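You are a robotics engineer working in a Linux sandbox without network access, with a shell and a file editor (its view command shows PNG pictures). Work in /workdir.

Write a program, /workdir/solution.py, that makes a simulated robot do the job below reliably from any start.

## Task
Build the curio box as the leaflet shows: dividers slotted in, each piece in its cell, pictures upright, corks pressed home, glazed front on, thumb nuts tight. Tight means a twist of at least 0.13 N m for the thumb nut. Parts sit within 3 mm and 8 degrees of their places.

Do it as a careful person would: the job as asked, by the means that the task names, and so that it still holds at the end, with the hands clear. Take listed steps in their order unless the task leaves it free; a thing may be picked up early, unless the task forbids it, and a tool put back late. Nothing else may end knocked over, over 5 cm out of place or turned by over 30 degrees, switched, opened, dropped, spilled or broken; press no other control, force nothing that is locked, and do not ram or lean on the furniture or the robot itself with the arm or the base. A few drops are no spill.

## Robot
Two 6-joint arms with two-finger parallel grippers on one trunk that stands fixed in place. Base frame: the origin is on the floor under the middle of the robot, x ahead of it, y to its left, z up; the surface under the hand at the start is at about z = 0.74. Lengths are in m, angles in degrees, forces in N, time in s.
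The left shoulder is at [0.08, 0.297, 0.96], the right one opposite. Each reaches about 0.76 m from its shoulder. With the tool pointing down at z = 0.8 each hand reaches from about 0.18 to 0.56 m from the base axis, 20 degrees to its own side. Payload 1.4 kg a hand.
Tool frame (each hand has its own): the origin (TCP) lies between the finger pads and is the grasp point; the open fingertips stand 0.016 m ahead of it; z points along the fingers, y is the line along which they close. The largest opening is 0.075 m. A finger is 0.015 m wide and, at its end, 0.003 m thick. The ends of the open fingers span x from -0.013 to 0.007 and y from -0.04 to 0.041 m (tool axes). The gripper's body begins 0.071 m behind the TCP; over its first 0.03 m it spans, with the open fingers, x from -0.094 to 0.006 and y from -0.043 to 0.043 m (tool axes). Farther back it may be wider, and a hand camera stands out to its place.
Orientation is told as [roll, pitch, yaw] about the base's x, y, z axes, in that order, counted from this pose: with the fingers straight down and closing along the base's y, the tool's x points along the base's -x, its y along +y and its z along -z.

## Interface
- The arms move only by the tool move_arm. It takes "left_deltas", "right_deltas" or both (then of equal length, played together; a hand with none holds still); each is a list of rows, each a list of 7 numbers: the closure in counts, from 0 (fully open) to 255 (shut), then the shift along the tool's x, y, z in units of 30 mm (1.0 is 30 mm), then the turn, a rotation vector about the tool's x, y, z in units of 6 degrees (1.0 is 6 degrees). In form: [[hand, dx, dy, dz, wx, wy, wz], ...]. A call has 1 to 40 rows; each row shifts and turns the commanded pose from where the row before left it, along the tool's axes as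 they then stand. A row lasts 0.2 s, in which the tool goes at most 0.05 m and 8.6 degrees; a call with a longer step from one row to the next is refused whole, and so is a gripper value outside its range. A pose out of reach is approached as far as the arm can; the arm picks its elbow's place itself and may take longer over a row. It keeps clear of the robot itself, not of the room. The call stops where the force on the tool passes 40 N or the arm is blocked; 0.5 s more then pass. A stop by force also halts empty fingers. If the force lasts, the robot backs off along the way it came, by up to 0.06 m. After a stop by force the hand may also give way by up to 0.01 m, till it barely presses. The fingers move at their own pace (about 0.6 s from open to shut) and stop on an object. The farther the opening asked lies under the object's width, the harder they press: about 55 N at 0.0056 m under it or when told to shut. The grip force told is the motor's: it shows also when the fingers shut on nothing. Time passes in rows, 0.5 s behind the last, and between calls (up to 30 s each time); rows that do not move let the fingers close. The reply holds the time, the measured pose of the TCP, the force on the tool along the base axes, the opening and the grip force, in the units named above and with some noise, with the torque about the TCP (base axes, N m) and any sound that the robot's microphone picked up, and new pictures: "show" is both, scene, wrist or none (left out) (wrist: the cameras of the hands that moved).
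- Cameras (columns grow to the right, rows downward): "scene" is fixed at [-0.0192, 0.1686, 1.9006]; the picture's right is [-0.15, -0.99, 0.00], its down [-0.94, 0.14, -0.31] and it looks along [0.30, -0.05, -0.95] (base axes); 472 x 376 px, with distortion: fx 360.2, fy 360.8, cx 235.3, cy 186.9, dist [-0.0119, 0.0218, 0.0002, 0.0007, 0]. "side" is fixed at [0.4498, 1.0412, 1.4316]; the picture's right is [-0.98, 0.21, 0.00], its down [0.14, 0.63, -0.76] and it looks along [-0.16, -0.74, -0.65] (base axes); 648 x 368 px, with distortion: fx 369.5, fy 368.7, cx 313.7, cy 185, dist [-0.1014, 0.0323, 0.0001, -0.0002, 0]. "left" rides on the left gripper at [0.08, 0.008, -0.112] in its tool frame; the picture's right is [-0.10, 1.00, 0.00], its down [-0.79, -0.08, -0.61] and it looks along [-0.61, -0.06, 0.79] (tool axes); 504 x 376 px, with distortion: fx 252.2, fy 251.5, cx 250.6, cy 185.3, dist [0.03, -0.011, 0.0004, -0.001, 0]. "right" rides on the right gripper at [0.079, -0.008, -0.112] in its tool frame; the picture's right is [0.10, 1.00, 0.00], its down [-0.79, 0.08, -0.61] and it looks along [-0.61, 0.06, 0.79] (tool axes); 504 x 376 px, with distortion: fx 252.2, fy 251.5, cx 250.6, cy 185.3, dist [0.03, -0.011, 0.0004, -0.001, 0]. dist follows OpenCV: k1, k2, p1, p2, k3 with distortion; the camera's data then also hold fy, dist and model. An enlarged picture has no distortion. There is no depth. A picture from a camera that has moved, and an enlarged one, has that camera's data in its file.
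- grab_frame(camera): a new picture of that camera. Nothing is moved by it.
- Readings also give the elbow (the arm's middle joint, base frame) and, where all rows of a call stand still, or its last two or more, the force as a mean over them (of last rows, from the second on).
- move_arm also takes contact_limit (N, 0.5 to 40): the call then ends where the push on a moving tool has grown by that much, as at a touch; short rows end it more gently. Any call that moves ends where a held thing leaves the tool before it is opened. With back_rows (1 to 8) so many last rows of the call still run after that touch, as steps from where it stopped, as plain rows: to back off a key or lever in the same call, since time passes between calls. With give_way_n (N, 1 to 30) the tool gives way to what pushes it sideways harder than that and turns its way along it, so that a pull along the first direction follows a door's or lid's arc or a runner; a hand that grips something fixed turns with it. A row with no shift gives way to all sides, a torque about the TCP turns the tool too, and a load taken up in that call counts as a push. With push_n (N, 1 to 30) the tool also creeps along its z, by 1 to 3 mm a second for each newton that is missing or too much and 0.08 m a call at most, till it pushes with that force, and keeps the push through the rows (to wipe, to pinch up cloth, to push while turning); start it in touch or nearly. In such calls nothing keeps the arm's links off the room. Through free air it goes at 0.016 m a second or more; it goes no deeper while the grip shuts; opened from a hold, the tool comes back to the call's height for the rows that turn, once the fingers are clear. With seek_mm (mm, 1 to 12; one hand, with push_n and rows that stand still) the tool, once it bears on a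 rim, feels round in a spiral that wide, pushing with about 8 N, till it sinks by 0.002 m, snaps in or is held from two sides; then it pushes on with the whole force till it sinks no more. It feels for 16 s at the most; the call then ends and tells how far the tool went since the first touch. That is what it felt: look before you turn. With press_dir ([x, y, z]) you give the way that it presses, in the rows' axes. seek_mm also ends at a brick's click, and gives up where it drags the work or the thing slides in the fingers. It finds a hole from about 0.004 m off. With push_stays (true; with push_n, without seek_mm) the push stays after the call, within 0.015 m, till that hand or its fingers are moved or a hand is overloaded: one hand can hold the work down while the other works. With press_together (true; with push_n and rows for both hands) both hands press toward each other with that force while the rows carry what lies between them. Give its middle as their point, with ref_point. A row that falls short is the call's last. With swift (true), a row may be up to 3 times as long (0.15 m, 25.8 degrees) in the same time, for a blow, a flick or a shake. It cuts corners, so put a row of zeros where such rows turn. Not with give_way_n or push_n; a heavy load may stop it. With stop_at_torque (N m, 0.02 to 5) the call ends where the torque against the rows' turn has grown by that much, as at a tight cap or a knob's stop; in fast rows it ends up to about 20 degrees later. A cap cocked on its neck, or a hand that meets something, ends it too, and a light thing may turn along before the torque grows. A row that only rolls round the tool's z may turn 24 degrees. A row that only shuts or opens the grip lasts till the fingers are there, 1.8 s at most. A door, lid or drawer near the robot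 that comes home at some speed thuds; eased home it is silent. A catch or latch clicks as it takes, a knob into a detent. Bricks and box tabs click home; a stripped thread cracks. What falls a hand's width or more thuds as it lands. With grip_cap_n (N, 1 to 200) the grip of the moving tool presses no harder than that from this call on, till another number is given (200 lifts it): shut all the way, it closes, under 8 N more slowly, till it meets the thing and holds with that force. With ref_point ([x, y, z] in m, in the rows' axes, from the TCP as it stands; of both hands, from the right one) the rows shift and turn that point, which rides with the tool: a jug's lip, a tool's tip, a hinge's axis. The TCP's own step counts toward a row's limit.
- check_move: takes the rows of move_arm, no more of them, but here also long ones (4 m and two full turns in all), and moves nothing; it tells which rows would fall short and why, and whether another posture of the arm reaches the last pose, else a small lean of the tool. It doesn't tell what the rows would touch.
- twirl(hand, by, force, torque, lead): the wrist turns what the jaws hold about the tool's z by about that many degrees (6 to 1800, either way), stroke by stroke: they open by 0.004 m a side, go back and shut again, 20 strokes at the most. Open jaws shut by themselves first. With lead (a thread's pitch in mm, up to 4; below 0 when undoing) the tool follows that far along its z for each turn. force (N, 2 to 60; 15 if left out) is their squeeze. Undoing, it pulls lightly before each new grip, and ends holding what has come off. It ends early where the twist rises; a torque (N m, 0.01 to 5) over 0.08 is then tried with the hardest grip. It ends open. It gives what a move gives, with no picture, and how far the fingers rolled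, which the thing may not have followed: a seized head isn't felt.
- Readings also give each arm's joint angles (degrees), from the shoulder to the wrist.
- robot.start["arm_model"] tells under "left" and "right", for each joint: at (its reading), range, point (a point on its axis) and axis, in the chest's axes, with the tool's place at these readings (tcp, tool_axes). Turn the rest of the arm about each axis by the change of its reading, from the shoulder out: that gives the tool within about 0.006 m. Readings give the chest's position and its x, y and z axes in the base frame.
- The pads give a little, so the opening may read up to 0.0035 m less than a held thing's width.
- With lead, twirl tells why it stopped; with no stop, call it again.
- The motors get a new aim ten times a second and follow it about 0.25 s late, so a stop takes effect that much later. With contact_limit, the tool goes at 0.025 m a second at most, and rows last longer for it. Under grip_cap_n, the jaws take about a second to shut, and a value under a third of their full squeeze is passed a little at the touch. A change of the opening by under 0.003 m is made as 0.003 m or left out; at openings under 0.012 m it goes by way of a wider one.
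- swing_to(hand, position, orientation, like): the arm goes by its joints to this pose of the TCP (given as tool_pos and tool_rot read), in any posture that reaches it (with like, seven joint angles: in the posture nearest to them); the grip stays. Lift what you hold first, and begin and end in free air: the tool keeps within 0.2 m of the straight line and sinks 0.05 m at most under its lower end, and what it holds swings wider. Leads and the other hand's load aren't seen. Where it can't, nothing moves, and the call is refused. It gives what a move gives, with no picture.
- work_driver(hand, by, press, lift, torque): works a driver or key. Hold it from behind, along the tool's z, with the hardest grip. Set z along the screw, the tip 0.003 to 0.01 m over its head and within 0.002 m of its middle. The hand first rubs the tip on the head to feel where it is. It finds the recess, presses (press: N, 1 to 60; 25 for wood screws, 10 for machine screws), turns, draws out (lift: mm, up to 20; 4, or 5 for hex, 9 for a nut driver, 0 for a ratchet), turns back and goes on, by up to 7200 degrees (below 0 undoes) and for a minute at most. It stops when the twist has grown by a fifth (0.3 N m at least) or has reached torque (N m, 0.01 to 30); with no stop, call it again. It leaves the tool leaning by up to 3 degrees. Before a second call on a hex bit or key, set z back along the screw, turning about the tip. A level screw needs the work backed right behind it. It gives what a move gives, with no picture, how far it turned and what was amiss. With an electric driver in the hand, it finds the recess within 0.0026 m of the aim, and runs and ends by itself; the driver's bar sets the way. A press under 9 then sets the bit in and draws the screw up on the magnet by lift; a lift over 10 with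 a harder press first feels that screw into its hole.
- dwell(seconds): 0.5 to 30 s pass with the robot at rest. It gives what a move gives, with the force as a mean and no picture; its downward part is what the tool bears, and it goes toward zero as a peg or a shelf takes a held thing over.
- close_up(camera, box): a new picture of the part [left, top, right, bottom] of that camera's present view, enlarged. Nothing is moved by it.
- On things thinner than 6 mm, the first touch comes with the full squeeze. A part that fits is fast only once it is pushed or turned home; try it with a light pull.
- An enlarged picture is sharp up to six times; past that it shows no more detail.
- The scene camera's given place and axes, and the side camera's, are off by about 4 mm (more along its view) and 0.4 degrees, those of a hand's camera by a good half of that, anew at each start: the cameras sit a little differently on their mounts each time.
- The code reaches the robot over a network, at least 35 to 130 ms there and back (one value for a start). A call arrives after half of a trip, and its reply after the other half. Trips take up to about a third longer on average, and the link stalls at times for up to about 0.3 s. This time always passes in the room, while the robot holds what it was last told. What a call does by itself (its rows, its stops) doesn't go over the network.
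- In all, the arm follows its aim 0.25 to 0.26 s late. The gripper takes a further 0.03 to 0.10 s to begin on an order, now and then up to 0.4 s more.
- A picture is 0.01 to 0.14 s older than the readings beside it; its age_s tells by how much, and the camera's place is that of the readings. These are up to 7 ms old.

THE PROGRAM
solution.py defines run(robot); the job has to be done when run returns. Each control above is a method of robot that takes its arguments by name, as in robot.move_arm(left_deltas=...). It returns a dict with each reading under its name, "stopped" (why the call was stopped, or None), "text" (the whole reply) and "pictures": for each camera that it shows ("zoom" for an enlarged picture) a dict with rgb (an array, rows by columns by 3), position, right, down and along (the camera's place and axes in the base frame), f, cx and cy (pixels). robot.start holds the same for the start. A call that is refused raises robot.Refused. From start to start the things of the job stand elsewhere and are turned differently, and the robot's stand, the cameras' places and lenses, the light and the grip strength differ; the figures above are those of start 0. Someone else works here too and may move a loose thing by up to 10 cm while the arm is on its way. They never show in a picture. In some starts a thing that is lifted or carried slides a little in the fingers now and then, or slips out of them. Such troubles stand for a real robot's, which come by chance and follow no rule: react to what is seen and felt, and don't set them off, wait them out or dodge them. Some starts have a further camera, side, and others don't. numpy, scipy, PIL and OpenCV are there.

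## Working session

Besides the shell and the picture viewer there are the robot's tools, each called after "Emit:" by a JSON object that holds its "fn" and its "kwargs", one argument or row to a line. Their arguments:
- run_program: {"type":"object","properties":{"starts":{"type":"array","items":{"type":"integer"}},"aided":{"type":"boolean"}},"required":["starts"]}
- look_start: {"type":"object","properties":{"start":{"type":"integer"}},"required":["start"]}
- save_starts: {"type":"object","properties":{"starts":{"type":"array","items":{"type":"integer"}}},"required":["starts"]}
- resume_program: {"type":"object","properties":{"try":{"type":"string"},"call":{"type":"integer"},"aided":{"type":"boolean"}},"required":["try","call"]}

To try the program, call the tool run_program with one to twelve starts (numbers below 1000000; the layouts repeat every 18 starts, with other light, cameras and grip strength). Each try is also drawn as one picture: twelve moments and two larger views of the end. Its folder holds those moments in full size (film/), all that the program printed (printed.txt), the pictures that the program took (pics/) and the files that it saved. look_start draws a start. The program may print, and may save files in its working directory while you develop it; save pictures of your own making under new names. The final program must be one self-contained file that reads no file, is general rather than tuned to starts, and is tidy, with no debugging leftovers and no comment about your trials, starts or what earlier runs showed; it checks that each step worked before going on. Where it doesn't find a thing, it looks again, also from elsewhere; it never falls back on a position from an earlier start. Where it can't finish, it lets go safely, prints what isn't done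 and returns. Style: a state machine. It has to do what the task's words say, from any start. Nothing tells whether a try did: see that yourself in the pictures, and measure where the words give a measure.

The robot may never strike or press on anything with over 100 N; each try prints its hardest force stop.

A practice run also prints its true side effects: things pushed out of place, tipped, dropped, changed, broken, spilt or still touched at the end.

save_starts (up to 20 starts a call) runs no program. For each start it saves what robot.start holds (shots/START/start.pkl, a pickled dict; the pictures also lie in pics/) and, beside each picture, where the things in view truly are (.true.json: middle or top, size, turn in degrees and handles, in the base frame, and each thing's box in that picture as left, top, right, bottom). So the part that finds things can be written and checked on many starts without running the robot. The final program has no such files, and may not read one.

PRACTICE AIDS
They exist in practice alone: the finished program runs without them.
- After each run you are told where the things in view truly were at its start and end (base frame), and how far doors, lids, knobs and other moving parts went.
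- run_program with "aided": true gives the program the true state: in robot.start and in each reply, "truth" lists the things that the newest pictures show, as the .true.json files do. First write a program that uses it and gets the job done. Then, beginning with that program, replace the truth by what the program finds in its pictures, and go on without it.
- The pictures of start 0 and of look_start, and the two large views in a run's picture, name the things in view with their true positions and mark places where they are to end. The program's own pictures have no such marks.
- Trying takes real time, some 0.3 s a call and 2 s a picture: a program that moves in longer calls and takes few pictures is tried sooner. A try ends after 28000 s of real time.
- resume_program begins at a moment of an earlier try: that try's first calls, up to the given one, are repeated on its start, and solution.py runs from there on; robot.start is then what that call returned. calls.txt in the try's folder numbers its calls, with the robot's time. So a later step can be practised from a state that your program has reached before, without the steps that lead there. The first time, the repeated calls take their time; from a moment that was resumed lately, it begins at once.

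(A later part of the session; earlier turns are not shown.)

```bash
cd /workdir; cat src/p1*.py src/p2*.py
```

```text
"""Builds the curio box: dividers, jars, corks, reels, picture blocks, glazed front, thumb nuts.

The hand cameras are fitted to a model of the case, which gives the arms' true poses. Each part is
found, gripped, measured in the fingers, brought over its place, felt in and checked. The job runs
as a state machine (class Job). Lengths are in metres and angles in radians unless named otherwise.
"""
import contextlib
import functools
import itertools
from typing import NamedTuple

import cv2
import numpy as np
from scipy.linalg import block_diag
from scipy.optimize import linear_sum_assignment
from scipy.spatial import ConvexHull, cKDTree
from scipy.spatial.transform import Rotation

cv2.setNumThreads(1)

MM = 1e-3
DEG = np.pi / 180
TABLE_Z = 0.74
UP = np.array([0.0, 0.0, 1.0])


class Trouble(Exception):
    """A step can't go on as planned."""


# ---------------------------------------------------------------------------------------------
# Poses (4 x 4 matrices)

def rot(vector):
    return cv2.Rodrigues(np.asarray(vector, float))[0]


def rotvec(R):
    return Rotation.from_matrix(R).as_rotvec()


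def rot_x(a):
    return np.array([[1, 0, 0], [0, np.cos(a), -np.sin(a)], [0, np.sin(a), np.cos(a)]])


def rot_y(a):
    return np.array([[np.cos(a), 0, np.sin(a)], [0, 1, 0], [-np.sin(a), 0, np.cos(a)]])


def rot_z(a):
    return np.array([[np.cos(a), -np.sin(a), 0], [np.sin(a), np.cos(a), 0], [0, 0, 1]])


def frame(R=None, p=(0, 0, 0)):
    T = np.eye(4)
    T[:3, 3] = p
    if R is not None:
        T[:3, :3] = R
    return T


def at(x=0.0, y=0.0, z=0.0, yaw=0.0):
    return frame(rot_z(yaw), (x, y, z))


def on_table(x, y, yaw=0.0):
    return at(x, y, TABLE_Z, yaw)


def inv(T):
    return frame(T[:3, :3].T, -T[:3, :3].T @ T[:3, 3])


def apply(T, points):
    return np.asarray(points, float) @ T[:3, :3].T + T[:3, 3]


def shifted(T, offset):
    return frame(T[:3, :3], T[:3, 3] + offset)


def raised(T, height):
    return shifted(T, UP * height)


def twist(six):
    return frame(rot(six[3:]), six[:3])


def untwist(T):
    return np.r_[T[:3, 3], rotvec(T[:3, :3])]


def blend(A, B, share):
    turn = rot(rotvec(A[:3, :3].T @ B[:3, :3]) * share)
    return frame(A[:3, :3] @ turn, A[:3, 3] + (B[:3, 3] - A[:3, 3]) * share)


def yaw_of(T):
    return np.arctan2(T[1, 0] - T[0, 1], T[0, 0] + T[1, 1])


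def toward(heading):
    return rot_z(heading)[:, 0]


def levelled(T):
    return on_table(*T[:2, 3], yaw_of(T))


def wrap(angle, period=2 * np.pi):
    return (angle + period / 2) % period - period / 2


def norm(v):
    return np.linalg.norm(v, axis=-1)


def unit(v):
    return v / np.maximum(norm(v), 1e-12)[..., None]


def gap_xy(A, B):
    return norm(A[:2, 3] - B[:2, 3])


def gap_yaw(A, B):
    return abs(wrap(yaw_of(A) - yaw_of(B)))


# ---------------------------------------------------------------------------------------------
# Arm kinematics. Joints: azimuth, shoulder, elbow, wrist pitch, wrist yaw, roll.

SIDES = ("left", "right")
SHOULDER = {"left": np.array([0.06, 0.3, 0.96]), "right": np.array([0.06, -0.3, 0.96])}
LINKS = np.array([[0.02, 0, 0], [0, 0, 0.264], [0.245, 0, 0.06], [0.074, 0, 0]])
WRIST_TO_TCP = np.array([0.044, 0, 0.1663])
FLANGE = np.array([[0.0, 0, 1], [0, 1, 0], [-1, 0, 0]])
DOWN = np.diag([-1.0, 1, -1])
JOINT_LOW = np.array([-140, -88, 14, -88, -88, -118]) * DEG
JOINT_HIGH = np.array([140, 118, 175, 88, 88, 118]) * DEG
STRAIGHT = np.arctan2(LINKS[2, 2], LINKS[2, 0])
FOLDING = np.array([0, -0.49, 1, -0.51, 0, 0])
WEIGHTS = 9.81 * np.array([1.47, 0.98, 0.47, 0.4, 0.65])


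def pointing(yaw, lean, bank=0.0):
    """Tool axes: fingers down, leant toward the heading `yaw`, banked along the closing line."""
    return rot_z(yaw) @ rot_x(bank) @ rot_y(-lean) @ DOWN


def forward(side, q):
    """The TCP's pose and the places of the joints."""
    R = rot_z(q[0])
    places = [SHOULDER[side]]
    for link, pitch in zip(LINKS, (0, q[1], q[2] - np.pi / 2, q[3])):
        R = R @ rot_y(pitch)
        places.append(places[-1] + R @ link)
    R = R @ rot_z(-q[4]) @ rot_x(q[5]) @ FLANGE
    return frame(R, places[-1] + R @ WRIST_TO_TCP), np.array(places)


def inverse(side, T):
    """Joint angles for a TCP pose; beyond the reach, the elbow's angle falls under its limit."""
    wrist = apply(T, -WRIST_TO_TCP) - SHOULDER[side]
    azimuth = np.arctan2(wrist[1], wrist[0])
    M = rot_z(-azimuth) @ T[:3, :3] @ FLANGE.T
    swing, pitch = -np.arcsin(np.clip(M[1, 0], -1, 1)), np.arctan2(-M[2, 0], M[0, 0])
    rest = (rot_y(pitch) @ rot_z(-swing)).T @ M
    out = np.hypot(wrist[0], wrist[1]) - LINKS[0, 0] - LINKS[3, 0] * np.cos(pitch)
    high = wrist[2] + LINKS[3, 0] * np.sin(pitch)
    upper, fore, span = LINKS[1, 2], norm(LINKS[2]), np.hypot(out, high)
    inner = np.arccos(np.clip((upper**2 + span**2 - fore**2) / (2 * upper * span), -1, 1))
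    bend = np.arccos(np.clip((span**2 - upper**2 - fore**2) / (2 * upper * fore), -1, 1))
    shoulder = np.pi / 2 - np.arctan2(high, out) - inner
    elbow = bend + STRAIGHT - 5 * max(span - upper - fore, 0)
    return np.array([azimuth, shoulder, elbow, pitch - shoulder - elbow + np.pi / 2, swing,
                     np.arctan2(rest[2, 1], rest[1, 1])])


def leverage(side, q):
    """How the TCP shifts and turns with each joint, and the torques of the arm's weight on the three pitch joints."""
    tool, places = forward(side, q)
    outward, across, _ = rot_z(q[0]).T
    pitch = q[1:4].sum()
    axes = np.array([UP, across, across, across, outward * np.cos(pitch) - UP * np.sin(pitch), tool[:3, 2]]).T
    levers = (tool[:3, 3] - places[[0, 1, 2, 3, 4, 4]]).T
    shifts = axes[[1, 2, 0]] * levers[[2, 0, 1]] - axes[[2, 0, 1]] * levers[[1, 2, 0]]
    out = places[1:] @ outward
    centres = np.array([*(out[:3] + out[1:]) / 2, out[3], out[3] + 0.075 * tool[:3, 2] @ outward])
    return np.vstack([shifts, axes]), np.triu(centres - out[:3, None]) @ WEIGHTS


# ---------------------------------------------------------------------------------------------
# Solids, pictures and the fitting of models to edges

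UNKNOWN = (np.nan,) * 3


class Box:
    """An upright box with the colours of its top and its sides; `step` spaces its edge points."""

    def __init__(self, low, high, top, side, step=6 * MM):
        self.low, self.high = np.minimum(low, high) * MM, np.maximum(low, high) * MM
        self.top, self.side, self.step = top, side, step
        self.outline = None

    def hit(self, origin, rays):
        a, b = (self.low - origin) / rays, (self.high - origin) / rays
        near = np.minimum(a, b)
        depth = near.max(1)
        return np.where((depth < np.maximum(a, b).min(1)) & (depth > 0), depth, np.inf), near.argmax(1) == 2

    def edges(self, eye):
        if self.outline is None:
            points, ways = [np.zeros((0, 3))], [np.zeros((0, 3))]
            for k in range(3):
                i, j = (k + 1) % 3, (k + 2) % 3
                count = int(round((self.high[k] - self.low[k]) / self.step))
                for a, b in itertools.product((self.low, self.high), repeat=2) if count > 1 else ():
                    line = np.empty((count, 3))
                    line[:, k] = self.low[k] + (self.high[k] - self.low[k]) * (np.arange(count) + 0.5) / count
                    line[:, i], line[:, j] = a[i], b[j]
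                    points.append(line)
                    ways.append(np.tile(np.eye(3)[k], (count, 1)))
            self.outline = np.vstack(points), np.vstack(ways)
        return self.outline

    def corners(self):
        return np.array(list(itertools.product(*zip(self.low, self.high))))


class Round:
    """An upright cylinder, tube (with `bore`) or cone (with `foot`, its lower radius)."""

    def __init__(self, x, y, radius, z0, z1, top, side, bore=0.0, foot=None, count=24):
        self.centre = np.array([x, y]) * MM
        self.radius, self.z0, self.z1, self.bore = radius * MM, z0 * MM, z1 * MM, bore * MM
        self.foot = self.radius if foot is None else foot * MM
        self.top, self.side, self.count = top, side, count

    def hit(self, origin, rays):
        e = origin[:2] - self.centre
        a, b, c = (rays[:, :2] ** 2).sum(1), rays[:, :2] @ e, e @ e
        depth, on_top = np.full(len(rays), np.inf), np.zeros(len(rays), bool)
        for z, radius in ((self.z1, self.radius), (self.z0, self.foot)):
            t = (z - origin[2]) / rays[:, 2]
            square = a * t * t + 2 * b * t + c
            depth = np.where((t > 0) & (square < radius**2) & (square >= self.bore**2), np.minimum(t, depth), depth)
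        cap = depth
        taper = (self.radius - self.foot) / (self.z1 - self.z0)
        walls = [(self.foot + taper * (origin[2] - self.z0), taper * rays[:, 2], -1)]
        for r, grow, sign in walls + [(self.bore, 0.0, 1)] * bool(self.bore):
            A, B = a - grow**2, b - r * grow
            root = B * B - A * (c - r * r)
            t = (sign * np.sqrt(np.abs(root)) - B) / A
            z = origin[2] + t * rays[:, 2]
            depth = np.where((root > 0) & (t > 0) & (z > self.z0) & (z < self.z1), np.minimum(t, depth), depth)
        return depth, depth == cap

    def edges(self, eye):
        angle = np.arange(self.count) * 2 * np.pi / max(self.count, 1)
        out = np.c_[np.cos(angle), np.sin(angle), 0 * angle]
        rims = [(self.radius, self.z1)] + [(self.bore, self.z1)] * bool(self.bore)
        if self.z1 - self.z0 > 0.8 * MM:
            rims += [(self.foot, self.z0)] + [(self.bore, self.z0)] * bool(self.bore)
        points = [out * r + [*self.centre, z] for r, z in rims]
        ways = [np.cross(UP, out)] * len(rims)
        if self.z1 - self.z0 > 7 * MM and self.count:
            e = eye[:2] - self.centre
            spread = np.arccos(min(1.0, self.radius / norm(e)))
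            share = (np.arange(8)[:, None] + 0.5) / 8
            for a in np.arctan2(e[1], e[0]) + np.array([spread, -spread]):
                low, high = (np.array([*(self.centre + r * np.array([np.cos(a), np.sin(a)])), z])
                             for r, z in ((self.foot, self.z0), (self.radius, self.z1)))
                points.append(low + share * (high - low))
                ways.append(np.tile(unit(high - low), (8, 1)))
        return np.vstack(points), np.vstack(ways)

    def corners(self):
        return np.array([[*(self.centre + r * np.array([np.cos(a), np.sin(a)])), z]
                         for r, z in ((self.foot, self.z0), (self.radius, self.z1))
                         for a in np.arange(16) * np.pi / 8])


class Hull:
    """A convex body with eight corners, in the order of a box's."""

    def __init__(self, corners, colour=UNKNOWN, step=3 * MM):
        self.points = np.array(corners, float) * MM
        planes = np.unique(ConvexHull(self.points).equations.round(6), axis=0)
        self.normals, self.offsets = planes[:, :3], planes[:, 3]
        self.top = self.side = colour
        self.step = step

    def hit(self, origin, rays):
        toward = rays @ self.normals.T
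        t = -(self.normals @ origin + self.offsets) / np.where(toward == 0, 1e-12, toward)
        enter, leave = np.where(toward < 0, t, 0).max(1), np.where(toward < 0, np.inf, t).min(1)
        return np.where((enter < leave) & (enter > 0), enter, np.inf), np.zeros(len(rays), bool)

    def edges(self, eye=None):
        points, ways = [], []
        for a, b in (self.points[[i, i | bit]] for i in range(8) for bit in (1, 2, 4) if not i & bit):
            count = int(norm(b - a) / self.step) + 1
            points.append(a + (b - a) * (np.arange(count)[:, None] + 0.5) / count)
            ways.append(np.tile(unit(b - a), (count, 1)))
        return np.vstack(points), np.vstack(ways)

    def corners(self):
        return self.points


class Posed:
    """A solid that is moved to another pose."""

    def __init__(self, pose, solid):
        self.pose, self.solid, self.top, self.side = pose, solid, solid.top, solid.side

    def hit(self, origin, rays):
        return self.solid.hit(apply(inv(self.pose), origin), rays @ self.pose[:3, :3])

    def edges(self, eye):
        points, ways = self.solid.edges(apply(inv(self.pose), eye))
        return apply(self.pose, points), ways @ self.pose[:3, :3].T

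    def corners(self):
        return apply(self.pose, self.solid.corners())


class Picture:
    """An undistorted picture with its camera's pose."""

    def __init__(self, data):
        self.rgb = data["rgb"]
        self.focal = np.array([data["f"], data.get("fy", data["f"])], float)
        self.centre = np.array([data["cx"], data["cy"]], float) - 0.5
        u, _, v = np.linalg.svd(np.array([data["right"], data["down"], data["along"]], float).T)
        self.pose = self.told = frame(u @ v, data["position"])
        self.size = np.array(self.rgb.shape[1::-1])
        if data.get("dist") is not None:
            K = np.array([[self.focal[0], 0, self.centre[0]], [0, self.focal[1], self.centre[1]], [0, 0, 1]])
            self.rgb = cv2.undistort(self.rgb, K, np.array(data["dist"], float))
        self.smooth, self.grains = cv2.GaussianBlur(self.rgb.astype(np.float32), (0, 0), 0.7), {}

    def grain(self, blur):
        """The direction of the edges, as a field of doubled angles that is longer where they are clear."""
        if blur not in self.grains:
            dx, dy = (cv2.Sobel(self.smooth, -1, *order, scale=1 / 8) for order in ((1, 0), (0, 1)))
            xx, xy, yy = ((a * b).sum(-1) for a, b in ((dx, dx), (dx, dy), (dy, dy)))
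            field = np.dstack([xx - yy, 2 * xy]) / (xx + yy + 40)[..., None]
            self.grains[blur] = cv2.GaussianBlur(field, (0, 0), blur * 0.4)
        return self.grains[blur]

    def local(self, points):
        return (points - self.pose[:3, 3]) @ self.pose[:3, :3]

    def pixels(self, points):
        X = self.local(points)
        return X[..., :2] / np.maximum(X[..., 2:], 1e-3) * self.focal + self.centre

    def rays(self, pixels):
        flat = (pixels - self.centre) / self.focal
        return np.concatenate([flat, np.ones_like(flat[..., :1])], -1) @ self.pose[:3, :3].T

    def inside(self, pixels, border=4):
        return ((pixels > border) & (pixels < self.size - 1 - border)).all(-1)

    def sample(self, pixels, image=None):
        pixels = pixels.astype(np.float32)
        return cv2.remap(self.smooth if image is None else image, pixels[..., 0], pixels[..., 1],
                         cv2.INTER_LINEAR, borderMode=cv2.BORDER_REPLICATE)


def cast(bodies, origin, rays):
    """Colour, depth and body number that each ray meets first. A body is (pose, solids)."""
    depth, colour = np.full(len(rays), np.inf), np.full((len(rays), 3), np.nan)
    which = np.full(len(rays), -1)
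    with np.errstate(divide="ignore", invalid="ignore"):
        for number, (pose, solids) in enumerate(bodies):
            start, ways = apply(inv(pose), origin), rays @ pose[:3, :3]
            for solid in solids:
                t, on_top = solid.hit(start, ways)
                nearer = t < depth
                if nearer.any():
                    depth[nearer], which[nearer] = t[nearer], number
                    colour[nearer] = np.where(on_top[nearer, None], solid.top, solid.side)
    return colour, depth, which


class Edges:
    """The edge points of a model that a picture should show, each with the change of colour across it.

    A `blind` view takes any change of colour, for close views of parts whose shading is not known.
    """

    def __init__(self, picture, pose, solids, scenery, blind=False):
        eye = picture.pose[:3, 3]
        outlines = [solid.edges(apply(inv(pose), eye)) for solid in solids]
        points, ways = (np.vstack(part) for part in zip(*outlines))
        world = apply(pose, points)
        pixels, depth = picture.pixels(world), picture.local(world)[:, 2]
        along = unit(picture.pixels(world + 1e-4 * ways @ pose[:3, :3].T) - pixels)
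        index = np.flatnonzero((depth > 0.02) & picture.inside(pixels))
        normals, pixels = np.c_[-along[index, 1], along[index, 0]], pixels[index]
        probes = np.vstack([pixels + k * normals for k in (1.5, -1.5, 0.1, -0.1)])
        colour, seen, which = cast([(pose, solids)] + scenery, eye, picture.rays(probes))
        if blind:
            colour[(which != 0) & (seen > np.tile(depth[index], 4))] = -100
        colour, seen = colour.reshape(4, -1, 3), seen.reshape(4, -1)
        change = colour[0] - colour[1]
        keep = ((norm(change) > 45) & (seen[2:].min(0) > depth[index] - 1.5 * MM)
                & (norm(colour[:2] - colour[2:]).sum(0) < 1))
        self.picture, self.index, self.points, self.normals = picture, index[keep], points[index[keep]], normals[keep]
        self.blind, self.change = blind, unit(change[keep])
        self.contrast = np.full(keep.sum(), 40.0) if blind else norm(change[keep])

    def strength(self, gradient, pick=slice(None)):
        """How strongly colour gradients (..., point, 3) run the expected way."""
        if self.blind:
            return norm(gradient)
        return np.maximum((gradient * self.change[pick]).sum(-1), 0) ** 3 / ((gradient**2).sum(-1) + 1e-3)

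    def best_shift(self, pose, reach):
        """The shift in pixels, up to `reach`, that lays most points on fitting edges, and its score."""
        step = max(2.0, reach / 18)
        pick = slice(None, None, 1 + len(self.points) // 250)
        grid = np.array(list(itertools.product(np.arange(-reach, reach + 0.1, step), repeat=2)))
        grid = grid[norm(grid) <= reach]
        pixels, normals = self.picture.pixels(apply(pose, self.points[pick]))[None] + grid[:, None], self.normals[pick]
        if self.blind:
            doubled = np.c_[normals[:, 0] ** 2 - normals[:, 1] ** 2, 2 * normals.prod(1)]
            score = (self.picture.sample(pixels, self.picture.grain(step)) * doubled).sum(-1).mean(1)
        else:
            image = cv2.GaussianBlur(self.picture.smooth, (0, 0), step * 0.6)
            gradient = self.picture.sample(pixels + normals / 2, image) - self.picture.sample(pixels - normals / 2, image)
            score = np.tanh(self.strength(gradient, pick) * step**0.5 / (self.contrast[pick] * 0.12)).mean(1)
        score = score * (1 - 0.1 * (norm(grid) / reach) ** 2)
        return score.max(), grid[score.argmax()]

    def measure(self, pose, reach):
        """Finds each point's edge within `reach` pixels along its normal."""
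        pixels = self.picture.pixels(apply(pose, self.points))
        offsets = np.arange(-reach - 1, reach + 1.01, 0.5)
        line = pixels[None] + offsets[:, None, None] * self.normals
        aside, spread = self.normals[:, ::-1] * [1, -1], (-3, -1.5, 0, 1.5, 3) if self.blind else (-1, 0, 1)
        profile = sum(self.picture.sample(line + k * aside) for k in spread) / len(spread)
        power, offsets = self.strength(profile[2:] - profile[:-2]), offsets[1:-1]
        peaks = power[1:-1] * (power[1:-1] >= power[:-2]) * (power[1:-1] > power[2:])
        liking = np.minimum(peaks, 0.3 * self.contrast) * np.exp(-0.5 * (offsets[1:-1, None] / reach) ** 2)
        j, i = liking.argmax(0), np.arange(len(pixels))
        a, b, c = power[j, i], power[j + 1, i], power[j + 2, i]
        fine = np.clip(0.25 * (a - c) / np.minimum(a - 2 * b + c, -1e-6), -0.5, 0.5)
        self.found = pixels + (offsets[j + 1] + fine)[:, None] * self.normals
        self.weight = np.clip(peaks[j, i] / (0.15 * self.contrast), 0, 1) * (peaks[j, i] > (2.5 if self.blind else 4))

    def linearise(self, pose, axes):
        """Distances to the found edges, and their change with a twist in the frame `axes`."""
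        picture, world = self.picture, apply(pose, self.points)
        X, scaled = picture.local(world), self.normals * picture.focal
        slope = np.c_[scaled, -(scaled * X[:, :2]).sum(1) / X[:, 2]] / X[:, 2:]
        slope = slope @ picture.pose[:3, :3].T @ axes[:3, :3]
        miss = ((self.found - picture.pixels(world)) * self.normals).sum(1)
        return miss, np.c_[slope, np.cross(apply(inv(axes), world), slope)]


class Fit:
    """Fits a model's pose to pictures. `sigma` tells how far it may shift and turn in the frame `axes`.

    With `reach`, the first picture is searched that many pixels around the pose and its `variants`.
    """

    def __init__(self, pictures, pose, solids, scenery, sigma, axes=None, reach=0, rounds=(6, 4, 3, 2, 2),
                 blind=False, variants=()):
        self.pose, self.score, self.count, self.information = pose, 0.0, 0, np.zeros((6, 6))
        self.views, self.start = [], pose
        self.axes = axes = pose if axes is None else axes
        prior = np.diag(np.asarray(sigma, float) ** -2)
        moved = np.zeros(6)
        if reach:
            moved = self.first_guess(Edges(pictures[0], pose, solids, scenery, blind), prior, reach, variants)
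        for number, width in enumerate(rounds):
            self.pose = self.posed(moved)
            if number in (0, 2):
                views = (Edges(picture, self.pose, solids, scenery, blind) for picture in pictures)
                self.views = [view for view in views if len(view.points)]
                if sum(len(view.points) for view in self.views) < 10:
                    return
            for view in self.views:
                view.measure(self.pose, width)
            sure = np.concatenate([view.weight for view in self.views])
            for step in range(4):
                miss, slope = (np.concatenate(part) for part in
                               zip(*(view.linearise(self.pose, axes @ twist(moved)) for view in self.views)))
                weight = sure / (1 + (miss / (0.3 * width / (1 + 0.5 * step) + 0.2)) ** 2) ** 2
                self.information = slope.T @ (slope * weight[:, None])
                change = np.linalg.solve(self.information + prior, slope.T @ (weight * miss) - prior @ moved)
                moved = untwist(twist(moved) @ twist(change))
                self.pose = self.posed(moved)
        self.count = len(miss)
        self.score = np.mean((sure > 0.3) & (np.abs(miss) < 1.2))

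    def posed(self, moved):
        return self.axes @ twist(moved) @ inv(self.axes) @ self.start

    def first_guess(self, view, prior, reach, variants):
        if len(view.points) < 10:
            return np.zeros(6)
        (_, shift), pose = max(((view.best_shift(pose, reach), pose) for pose in (self.start, *variants)),
                               key=lambda option: option[0][0])
        view.found = view.picture.pixels(apply(pose, view.points)) + shift
        moved = untwist(inv(self.axes) @ pose @ inv(self.start) @ self.axes)
        for _ in range(3):
            miss, slope = view.linearise(self.posed(moved), self.axes @ twist(moved))
            change = np.linalg.solve(slope.T @ slope + prior, slope.T @ miss - prior @ moved)
            moved = untwist(twist(moved) @ twist(change))
        return moved
```

```bash
cd /workdir; cat src/p6*.py src/p7*.py
```

```text
# ---------------------------------------------------------------------------------------------
# The parts, and ways to grip and move them

HOVER, RELEASE = 45 * MM, 7 * MM
ROUND = np.arange(24) * 15 * DEG
LEANS = np.array([20, 10, 30, 0, 40, -10, 48, -20]) * DEG
FINGERTIP = np.array([5, 0, 16]) * MM
NUT_OPENING, NUT_CAUGHT, NUT_SEATED, CORK_HOME = 32 * MM, 53.1, 48.4, 23.5


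class Part:
    """One piece of the kit. `goal` is its pose in the case, `entry` the height at which it meets its seat,
    `tips` how far over its foot the fingertips stay, and `turns` the turns that leave it the same."""

    def __init__(self, name, solids, goal, entry, tips, widths, turns, bulk=None):
        self.name, self.kind, self.solids, self.bulk = name, name.split()[-1], solids, bulk or solids
        self.goal, self.entry, self.tips = at(*np.array(goal[:3]) * MM, *goal[3:]), entry * MM, tips * MM
        self.widths, self.turns = np.array(widths) * MM, turns
        self.small = self.kind not in ("divider", "front")
        self.points = np.vstack([solid.corners() for solid in self.bulk])
        self.outline = self.points[::4] if self.small else np.vstack([solid.edges(np.ones(3))[0] for solid in solids])[::4]
        self.middle = (self.points.min(0) + self.points.max(0)) / 2
        self.pose, self.placed, self.done, self.tries = None, False, False, 0

    def width(self, grip):
        return grip[:2, 1] ** 2 @ self.widths / norm(grip[:2, 1]) ** 2

    def opening(self, grip):
        """How wide the jaws come down on it."""
        return self.width(grip) + 14 * MM * (1 + abs(grip[2, 1]))

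    def around(self, pose, factor):
        return apply(pose, (self.points - self.middle) * factor + self.middle)

    def pinched(self, held, across):
        """Its pose in the tool's frame, squared up and centred by the jaws, which close along `across` in its frame."""
        if self.kind != "front":
            held = frame(rot(np.cross(held[:3, :3] @ across, [0, 1, 0]))) @ held
        return shifted(held, [0, -apply(held, self.middle)[1], 0])

    def grips(self, banks=(0, -4, 4)):
        """Ways to hold it: how little each is liked, the tool's pose in the part's frame as it closes, and the
        pose that it has afterwards. These differ where a banked hand takes a divider that then tips into line."""
        yaws = np.arange(4) * np.pi / 2 if self.kind == "block" else [0.0]
        shifts = np.array([0, -0.25, 0.25, -0.5, 0.5, -0.72, 0.72]) * self.points[:, 0].max()
        for yaw, lean, shift, bank in itertools.product(yaws, LEANS, *((shifts, banks) if self.kind == "divider" else ([0], [0]))):
            cost = ((lean - 15 * DEG) / (25 * DEG)) ** 2 + (shift / 0.04) ** 2 + 0.3 * (len(yaws) > 1 and np.cos(yaw) > 0.5)
            grip, pivot = grip_at(yaw, lean, self.tips, shift), at(z=self.tips + 5 * MM)
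            yield cost + abs(bank) / 2, pivot @ frame(rot_x(bank * DEG)) @ inv(pivot) @ grip, grip


def grip_at(yaw, lean, tips, shift=0.0):
    """The tool over a point on the x axis, with the lowest corner of its fingertips at the height `tips`."""
    axes = pointing(yaw, lean)
    height = tips + 5 * MM * np.cos(lean) + 6 * MM * abs(np.sin(lean))
    return frame(axes, np.array([shift, 0, height]) - axes[:, 2] * 11 * MM)


def kit():
    """The parts in the leaflet's order."""
    both = np.array([0, np.pi])
    parts = [Part("long divider", LONG_DIVIDER, (0, 0, FLOOR), RIM, 22, (3, 3), both)]
    parts += [Part("short divider", SHORT_DIVIDER, (x, 0, FLOOR, np.pi / 2), RIM, 22, (3, 3), both) for x in (-64, 0, 64)]
    parts += [Part(f"{name} jar", jar_model(colour), (*CELLS[f"{name} jar"], FLOOR), SEAT_TOP, 8, (28, 28), ROUND, GLASS)
              for name, colour in PIGMENT.items()]
    parts += [Part("cork", CORK, (*CELLS[f"{name} jar"], CORK_HOME + 1.7), FLOOR + 23, 8, (23, 23), ROUND)
              for name in PIGMENT]
    parts += [Part(f"{name} reel", reel_model(colour), (*CELLS[f"{name} reel"], FLOOR), PEG_TOP, 10, (25, 25), ROUND)
              for name, colour in THREAD.items()]
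    parts += [Part(f"{name} block", [slab(30, 40, 0, 26, colour, dim(colour, 0.65), step=2 * MM)],
                   (*CELLS[f"{name} block"], FLOOR), SEAT_TOP, 10, (30, 40), [0.0]) for name, colour in PAINT.items()]
    parts += [Part("glazed front", FRONT, (0, 0, RIM), STUD_TOP, 11, (20, 20), both)]
    parts += [Part("thumb nut", NUT, (x, y, NUT_CAUGHT), STUD_TOP + 1, 4.5, (20, 20), ROUND) for x, y in STUDS]
    return parts


def strain(arm, pose, opening, terrain, rise=HOVER):
    """How awkward it is to come down to this tool pose with this opening; infinite where it can't be done."""
    q = inverse(arm.side, pose)
    if (q < JOINT_LOW).any() or (q > JOINT_HIGH).any():
        return np.inf
    q = arm.angles(pose)
    room = arm.slack(q)
    room = min(room, arm.slack(arm.angles(raised(pose, rise)))) if room > 3 * DEG else room
    if room < 3 * DEG:
        return np.inf
    clearance = terrain.clearance(np.vstack([apply(pose, hand_points(int(opening / MM))), arm_points(arm, q)]))
    return 15 * DEG / room + 5 / clearance + 0.3 * q[5] ** 2 + q[0] ** 4 if clearance else np.inf


def easiest(arm, poses, opening, terrain):
    return min(((strain(arm, pose, opening, terrain), pose) for pose in poses), key=lambda option: option[0])


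def stroke(arm, nut, grip, terrain):
    """The cost of screwing down a nut with this grip, the tool's pose as a stroke begins, and the stroke's angle."""
    ahead = bearing(arm.side, nut[:3, 3]) + np.arctan2(grip[0, 1], grip[1, 1])
    poses = [at(*nut[:3, 3], ahead + a * DEG) @ grip for a in range(100, -101, -10)]
    good = "".join("x" if strain(arm, pose, NUT_OPENING, terrain, 0.03) < 5.5 else " " for pose in poses)
    longest = max(good.split(" "), key=len)
    if len(longest) < 5:
        return np.inf, poses[0], 0.0
    return 60 / (len(longest) - 1) - 3, poses[good.index(longest)], (len(longest) - 1) * 10 * DEG


class Route(NamedTuple):
    """One handling of a part: the tool's pose in the part's frame as it takes hold and afterwards, and the part's
    pose at the end. The `deed` is to "insert" it, to "stage" it on its way there, to "drag" it nearer, or to "shift"
    the rack by it."""
    cost: float
    deed: str
    arm: Arm
    touch: np.ndarray
    grip: np.ndarray
    end: np.ndarray = None


def cheapest(routes):
    return min((route for route in routes if route.cost < np.inf), key=lambda route: route.cost, default=None)


def nearest_arm(arms, pose):
    return min(arms, key=lambda arm: norm(pose[:2, 3] - SHOULDER[arm.side][:2]))


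class Router:
    """Finds the easiest way to get a part from where it is to its goal."""
    EASY, DETOUR = 9.0, 4.0

    def __init__(self, arms, part, goal, terrain):
        self.part, self.terrain = part, terrain
        self.ways = [(arm, *grip) for arm in arms for grip in part.grips()]
        ends = {}
        for arm, _, _, grip in self.ways:
            if (arm, grip.tobytes()) not in ends:
                ends[arm, grip.tobytes()] = (stroke(arm, goal, grip, terrain)[:2] if part.kind == "nut"
                                             else self.reach(arm, goal, grip, part.width(grip) + RELEASE))
        self.ends = [ends[arm, grip.tobytes()] for arm, _, _, grip in self.ways]

    def reach(self, arm, pose, grip, opening=None):
        poses = [pose @ at(yaw=turn) @ grip for turn in self.part.turns]
        return easiest(arm, poses, opening or self.part.opening(grip), self.terrain)

    def picks(self, pose):
        """For each way of holding, the route that lifts the part from this pose and leads nowhere yet."""
        routes = []
        for arm, cost, touch, grip in self.ways:
            effort, tool = self.reach(arm, pose, touch)
            if effort < np.inf and self.part.small:
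                eye = (raised(tool, HOVER) @ arm.calibration.mounts[arm.side])[:3, 3]
                effort += 5 * (not self.terrain.shows(eye, apply(pose, self.part.middle)))
            turn = inv(pose) @ tool @ inv(touch)
            routes.append(Route(cost + effort, "insert", arm, turn @ touch, turn @ grip))
        return routes

    def best(self, pose, stages):
        """The best route from this pose, by way of one of the `stages` if need be; None if there is none."""
        picks = self.picks(pose)
        best = min((pick._replace(cost=pick.cost + cost, end=tool @ inv(pick.grip)) for pick, (cost, tool) in zip(picks, self.ends)),
                   key=lambda route: route.cost)
        firsts = sorted((pick for pick in picks if pick.cost < np.inf), key=lambda pick: pick.cost)[:4 if self.part.small else None]
        lasts = sorted(((way[1] + end[0], way[0], way[3]) for way, end in zip(self.ways, self.ends)
                        if end[0] < np.inf and np.allclose(way[2], way[3])), key=lambda last: last[0])[:4]
        for stage in stages if best.cost > self.EASY and firsts and lasts else ():
            rest = self.DETOUR + 3 * gap_xy(stage, pose) + min(
                cost + self.reach(arm, stage, grip)[0] for cost, arm, grip in lasts)
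            for first in firsts:
                if first.cost + rest < best.cost:
                    cost, tool = self.reach(first.arm, stage, first.grip)
                    if first.cost + cost + rest < best.cost:
                        best = first._replace(cost=first.cost + cost + rest, deed="stage", end=tool @ inv(first.grip))
        return cheapest([best])


def plan_drag(arms, part, pose, router):
    """The best way to draw a part nearer with the shut fingertips on its far edge; None if there is none."""
    arm = nearest_arm(arms, pose)
    ahead, rim = bearing(arm.side, pose[:3, 3]), apply(frame(pose[:3, :3]), part.points)
    rim = rim[rim[:, 2] > rim[:, 2].max() - 0.5 * MM]
    sides = ConvexHull(rim[:, :2]).equations
    footprint = apply(pose, np.vstack([solid.edges(np.ones(3))[0] for solid in part.bulk]) * [1, 1, 0] + 2 * MM * UP)
    options = []
    for aside, length in itertools.product((0, -20, 20, -40, 40, -60, 60), (0.02, 0.035, 0.05, 0.07)):
        back = toward(ahead + aside * DEG)
        if not all(router.terrain.clearance(footprint - back * gone, 4) for gone in np.arange(0.01, length + 0.005, 0.005)):
            continue
        end = shifted(pose, -back * length)
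        later = min(12 + 100 * (norm(end[:2, 3] - SHOULDER[arm.side][:2]) - 0.6), *(pick.cost for pick in router.picks(end)))
        edge = 1 / np.max(sides[:, :2] @ back[:2] / -sides[:, 2])
        for lean, roll, overhang in itertools.product((45, 52, 58, 63, 68), (-60, 60, -90, 90), (4 * MM, -7 * MM)):
            axes = pointing(ahead, lean * DEG) @ rot_z(roll * DEG)
            contact = np.array([6.5 * MM * (abs(roll) < 80), -np.sign(roll) * 2.5 * MM, 14 * MM - max(overhang, 0)])
            tool = frame(axes, pose[:3, 3] + back * (edge + min(overhang, 0)) + UP * rim[0, 2] - axes @ contact)
            effort = max(strain(arm, shifted(tool, -back * gone), 0, router.terrain, 0.03) for gone in (0, length / 2, length))
            if overhang > 0 or part.kind != "jar":
                cost = later + effort + 3 * (overhang < 0) + (aside / 40) ** 2 + 20 * length
                options.append(Route(cost, "drag", arm, inv(pose) @ tool, inv(pose) @ tool, end))
    return cheapest(options)


def astray(pose, home, share=1.0):
    return gap_xy(pose, home) > 0.043 * share or gap_yaw(pose, home) > 26.5 * DEG * share


def plan_shift(arms, bench, handle, wanted):
    """The least move of the rack after which the dividers, or at least a `wanted` one, can be lifted straight out;
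    None if there is none. The last divider has to leave the rack near its home."""
    arm, stock, terrain = nearest_arm(arms, bench.rack), bench.stock(), bench.terrain(rack=False)
    outline = RACK[0].edges(None)[0] * [1, 1, 0] + 2 * MM * UP
    spare = at(*toward(bearing(arm.side, bench.rack[:3, 3])) * 4 * MM)
    holds, beside = {}, {part: Terrain([(bench.rack, RACK)] + [(other.pose, other.bulk) for other in stock if other is not part])
                         for part in stock}
    for part in stock:
        routers = [Router([arm], part, bench.case @ twin.goal, terrain) for twin in bench.parts if twin.name == part.name and not twin.done]
        ways = [way for way, *ends in zip(routers[0].ways, *(router.ends for router in routers)) if min(end[0] for end in ends) < np.inf]
        tools = (part.pose @ at(yaw=turn) @ way[2] for way in ways for turn in part.turns)
        holds[part] = [inv(bench.rack) @ tool for tool in tools if beside[part].clearance(apply(tool, hand_points(18)), 2)]

    @functools.lru_cache(maxsize=None)
    def frees(move, part):
        return all(any(strain(arm, spare @ racks[move] @ at(yaw=turn * DEG) @ hold, 18 * MM, terrain) < np.inf for hold in holds[part])
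                   for turn in (-2.5, 2.5))

    def distance(rack):
        return (sum(share * (gap_xy(rack, pose) + 0.09 * gap_yaw(rack, pose)) for share, pose in ((1, bench.rack), (0.5, bench.home)))
                + 0.08 * astray(rack, bench.home, 0.91))

    racks = sorted((shifted(bench.home, [x * MM, y * MM, 0]) @ at(yaw=turn * DEG)
                    for x in range(-91, 8, 7) for y in range(-60, 61, 15) for turn in range(-48, 49, 4)), key=distance)
    racks = [rack for rack in racks if len(stock) > 1 or not astray(rack, bench.home, 0.91)]
    for (need, parts), (move, rack) in itertools.product(((all, stock), (any, wanted)), enumerate(racks)):
        path = [blend(bench.rack, rack, share) for share in np.linspace(1, 0, 7)]
        if all(terrain.clearance(apply(pose, outline), 4) for pose in path[:-2]) and need(frees(move, part) for part in parts):
            seats, options = [pose @ inv(bench.rack) @ handle.pose for pose in path[::3]], []
            for (cost, touch, grip), turn in itertools.product(handle.grips(range(-28, 29, 7)), handle.turns):
                touch, grip = at(yaw=turn) @ touch, at(yaw=turn) @ grip
                for seat in seats:
                    cost += strain(arm, seat @ touch, handle.opening(touch), terrain) / 3 if cost < np.inf else 0
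                if cost < np.inf and beside[handle].clearance(apply(handle.pose @ touch, hand_points(int(handle.opening(touch) / MM))), 2):
                    options.append(Route(cost, "shift", arm, touch, grip, seats[0]))
            if options:
                return cheapest(options)
    return None


# ---------------------------------------------------------------------------------------------
# Finding things on the mat

BENCH = np.array([[0.12, -0.66], [0.88, 0.84]])


def tint(colour, mat=MAT):
    """How a colour differs from the mat's: two shares of hue and a lesser one of brightness."""
    r, g, b = np.moveaxis(np.log((colour + 25.0) / (np.asarray(mat) + 25.0)), -1, 0)
    return np.stack([r - g, b - g, 0.4 * (r + g + b) / 3], -1).astype(np.float32)


def mat_colour(colours):
    """Of the hues that many of these colours have, the greenest is the mat's."""
    colours = colours[colours.max(-1) > 60]
    if len(colours) < 100:
        return np.array(MAT, float)
    hues = np.clip(np.round(tint(colours)[:, :2] / 0.01), -60, 60).astype(int) + 60
    counts = cv2.GaussianBlur(np.histogram2d(*hues.T, bins=np.arange(122))[0], (0, 0), 1.5)
    modes = np.argwhere((counts == cv2.dilate(counts, np.ones((7, 7)))) & (counts > 0.2 * counts.max()))
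    return np.median(colours[norm(hues - modes[modes.sum(1).argmin()]) < 4], axis=0)


class Overview:
    """The tints that one camera sees over a part of the table, as a map in the plane of the small parts."""
    CELL, LEVEL = 1.5 * MM, TABLE_Z + 12 * MM

    def __init__(self, pictures, area, hiding=()):
        self.pictures, self.eye = pictures, pictures[0].pose[:3, 3]
        x, y = np.meshgrid(*(np.arange(low, high, self.CELL) for low, high in area.T), indexing="ij")
        self.points = np.dstack([x, y, 0 * x + self.LEVEL])
        whole = pictures[0].sample(pictures[0].pixels(self.points))
        self.seen, colour = pictures[0].inside(pictures[0].pixels(self.points)), whole.copy()
        for tile in pictures[1:]:
            pixels = tile.pixels(self.points)
            inside = tile.inside(pixels, 1) & self.seen
            if inside.sum() > 100:
                values = tile.sample(pixels)[inside]
                colour[inside] = values * np.median((whole[inside] + 1) / (values + 1), axis=0)
        self.hide(hiding)
        tints = tint(colour * MAT / mat_colour(colour[self.seen][::5]))
        plain = (self.seen & (norm(tints[..., :2]) < 0.06) & (abs(tints[..., 2]) < 0.2)).astype(np.float32)
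        sums = cv2.blur(np.dstack([tints * plain[..., None], plain]), (75, 75))
        self.tints = tints - sums[..., :3] / (sums[..., 3:] + 0.03)
        self.bare = self.seen & (norm(self.tints * [1, 1, 0.4]) < 0.07)

    def outline(self):
        """Points around the mat, which goes on behind the edge of the robot's plate."""
        points = self.points[cv2.erode(self.bare.astype(np.uint8), np.ones((13, 13))) > 0]
        if len(points) < 100:
            raise Trouble("the mat isn't seen")
        points = np.vstack([points, points[points[:, 0] < 0.24] * [0, 1, 1] + [0.156, 0, 0]])
        return points[ConvexHull(points[:, :2]).vertices]

    def keep_to(self, outline):
        """Leaves out what lies beyond an outline, and returns its inside."""
        inside = cv2.fillConvexPoly(np.zeros(self.seen.shape, np.uint8), self.cell(outline)[:, ::-1].astype(np.int32), 1)
        self.seen &= cv2.dilate(inside, np.ones((13, 13))) > 0
        return inside

    def hide(self, bodies, margin=2):
        """Leaves out what these bodies cover."""
        covered = np.zeros(self.seen.shape, np.uint8)
        for corners in (apply(pose, solid.corners()) for pose, solids in bodies for solid in solids):
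            reach = (self.LEVEL - self.eye[2]) / np.minimum(corners[:, 2:] - self.eye[2], -5 * MM)
            cells = self.cell(self.eye + (corners - self.eye) * reach)
            cv2.fillConvexPoly(covered, cv2.convexHull(cells[:, ::-1].astype(np.int32)), 1)
        self.seen = self.seen & (cv2.dilate(covered, np.ones((2 * margin + 1,) * 2)) == 0)

    def cell(self, points):
        return np.round((points[..., :2] - self.points[0, 0, :2]) / self.CELL).astype(int)

    def share(self, mask, point):
        """How much of a small patch around the point, as the camera sees it, the mask holds."""
        i, j = np.clip(self.cell(self.eye + (point - self.eye) * (self.LEVEL - self.eye[2]) / (point - self.eye)[2]),
                       4, np.subtract(mask.shape, 5))
        return mask[i - 4:i + 5, j - 4:j + 5].mean()

    def render(self, pose, solids, step):
        """The model's tints on a patch of the map, where it covers it, and the patch's first cell."""
        corners = apply(pose, np.vstack([solid.corners() for solid in solids]))
        cells = self.cell(self.eye + (corners - self.eye) * (self.LEVEL - self.eye[2]) / (corners[:, 2:] - self.eye[2]))
        first = cells.min(0) - 3 * step
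        x, y = np.meshgrid(*(self.points[0, 0, k] + np.arange(first[k], cells[:, k].max() + 4 * step, step) * self.CELL
                             for k in range(2)), indexing="ij")
        rays = np.c_[x.ravel(), y.ravel(), 0 * x.ravel() + self.LEVEL] - self.eye
        colour = cast([(pose, solids)], self.eye, rays)[0].reshape(*x.shape, 3)
        cover = cv2.dilate(np.isfinite(colour[..., 0]).astype(np.float32), np.ones((5, 5)))
        return cv2.GaussianBlur(np.nan_to_num(tint(colour)), (0, 0), 0.6), cover, first

    def match(self, pose, solids, reach, step=1):
        """Slides the model up to `reach`. Gives its best likeness to the map, up to 1, and its pose there."""
        (model, cover, first), slide = self.render(pose, solids, step), int(reach / self.CELL / step)
        rows, columns = (first[k] + np.arange(-slide, model.shape[k] + slide) * step for k in range(2))
        i, j = np.ix_(np.clip(rows, 0, self.seen.shape[0] - 1), np.clip(columns, 0, self.seen.shape[1] - 1))
        known = (self.seen[i, j] & (i == rows[:, None]) & (j == columns)).astype(np.float32)
        tints = self.tints[i, j] * known[..., None]
        if solids is LEAFLET:
            tints, model = (known * ~self.bare[i, j])[..., None], np.minimum(norm(model) / 0.1, 1)[..., None]
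        common, own, other = (cv2.matchTemplate(a, b, cv2.TM_CCORR) for a, b in (
            (tints, model), (0.3 + 0.7 * known, (model**2).sum(-1)), ((tints**2).sum(-1), cover)))
        likeness = 2 * common / (own + other + 1e-6)
        best = np.array(np.unravel_index(likeness.argmax(), likeness.shape))
        return float(likeness.max()), shifted(pose, np.r_[(best - slide) * step * self.CELL, 0])

    def best(self, poses, solids, reach, step=1):
        return max((self.match(pose, solids, reach, step) for pose in poses), key=lambda match: match[0])

    def find_large(self, solids, before=None):
        """The likeness and the pose of a large thing. Of its two ways round, it keeps the one that it had `before`."""
        middle, yaw = self.points.mean((0, 1)), 0.0 if before is None else yaw_of(before)
        pose = self.best([on_table(*middle[:2], yaw + wrap(k * 10 * DEG, np.pi)) for k in range(18)], solids, 0.75, 4)[1]
        flips = (0, np.pi) if before is None else (0,)
        pose = self.best([pose @ at(yaw=flip + a * DEG) for flip in flips for a in (-4, 0, 4)], solids, 0.05, 3)[1]
        return self.best([pose @ at(yaw=a * DEG) for a in (-2, -1, 0, 1, 2)], solids, 0.012, 2)

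    def find_small(self, models):
        """For each spot on the mat that is as large as a part, the likeness and the pose of each model."""
        foreign = ~self.bare & self.seen
        foreign = cv2.morphologyEx(foreign.astype(np.uint8), cv2.MORPH_CLOSE, np.ones((3, 3)))
        depth = cv2.GaussianBlur(cv2.distanceTransform(foreign, cv2.DIST_L2, 5), (0, 0), 2) * self.CELL
        spots = []
        for i, j in np.argwhere((depth > 3.5 * MM) & (depth == cv2.dilate(depth, np.ones((15, 15))))):
            here, spot = on_table(*self.points[i, j, :2]), {}
            for name, solids in models.items():
                spot[name] = self.match(here, solids, 12 * MM)
                if "block" in name and depth[i, j] > 7 * MM and spot[name][0] > 0.4:
                    pose = self.best([spot[name][1] @ at(yaw=a) for a in ROUND[:12]], solids, 5 * MM)[1]
                    likeness, pose = self.best([pose @ at(yaw=a * DEG) for a in range(-6, 7, 3)], solids, 3 * MM)
                    tile = min(self.pictures[1:] or self.pictures, key=lambda tile: np.abs(tile.pixels(pose[:3, 3]) / tile.size - 0.5).max())
                    drawn, pose = read_block(tile, pose, name)
                    spot[name] = likeness - 0.17 * (drawn < 0.62), pose
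                elif "block" in name:
                    spot[name] = 0.0, here
            spots.append((*max(spot.values(), key=lambda match: match[0]), spot))
        spots.sort(key=lambda spot: -spot[0])
        return [spot for k, (likeness, pose, spot) in enumerate(spots)
                if likeness > 0.55 and all(gap_xy(pose, better[1]) > 19 * MM for better in spots[:k])]


def scan(robot, camera, whole, area):
    """A fixed camera's picture, followed by close-ups that cover the area at about a pixel a millimetre."""
    x, y = np.meshgrid(*(np.arange(low, high, 0.02) for low, high in area.T))
    points = np.c_[x.ravel(), y.ravel(), 0 * x.ravel() + TABLE_Z]
    pixels = whole.pixels(points)
    pixels = pixels[whole.inside(pixels)]
    size = whole.size / np.clip(norm(points.mean(0) - whole.pose[:3, 3]) / whole.focal[0] / MM, 1, 6)
    pictures = [whole]
    if len(pixels):
        low, span = pixels.min(0), np.ptp(pixels, axis=0)
        counts = np.maximum(np.ceil(span / (0.92 * size)), 1)
        for index in np.unique(np.minimum((pixels - low) // ((span + 1) / counts), counts - 1), axis=0):
            corner = np.clip(low + (index + 0.5) * span / counts - size / 2, 0, whole.size - size)
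            pictures.append(enlarged(robot, camera, whole, corner, corner + size))
    return pictures


def read_block(picture, pose, name):
    """Which way the drawing on a block's top lies: how well it matches at best, and the block's pose for that."""
    drawing = np.array([[float(digit) for digit in row] for row in DRAWINGS[name.split()[0]].split()], np.float32)
    drawing = cv2.resize(drawing, None, fx=2, fy=2, interpolation=cv2.INTER_CUBIC)
    x, y = np.meshgrid(np.arange(-14.5, 15) * 1.25, np.arange(18.5, -19, -1) * 1.25)
    options = []
    for turn in np.add.outer([0, 90, 180, 270], [-6, 0, 6]).ravel() * DEG:
        turned = pose @ at(yaw=turn)
        blue = picture.sample(picture.pixels(apply(turned, np.dstack([x, y, 0 * x + 26]) * MM)))[..., 2]
        likeness = cv2.matchTemplate(cv2.GaussianBlur(blue, (0, 0), 0.7), drawing, cv2.TM_CCOEFF_NORMED)
        row, column = np.unravel_index(likeness.argmax(), likeness.shape)
        options.append((float(likeness.max()), turned @ at((column - 5) * 1.25 * MM, (5 - row) * 1.25 * MM)))
    return max(options, key=lambda option: option[0])
```

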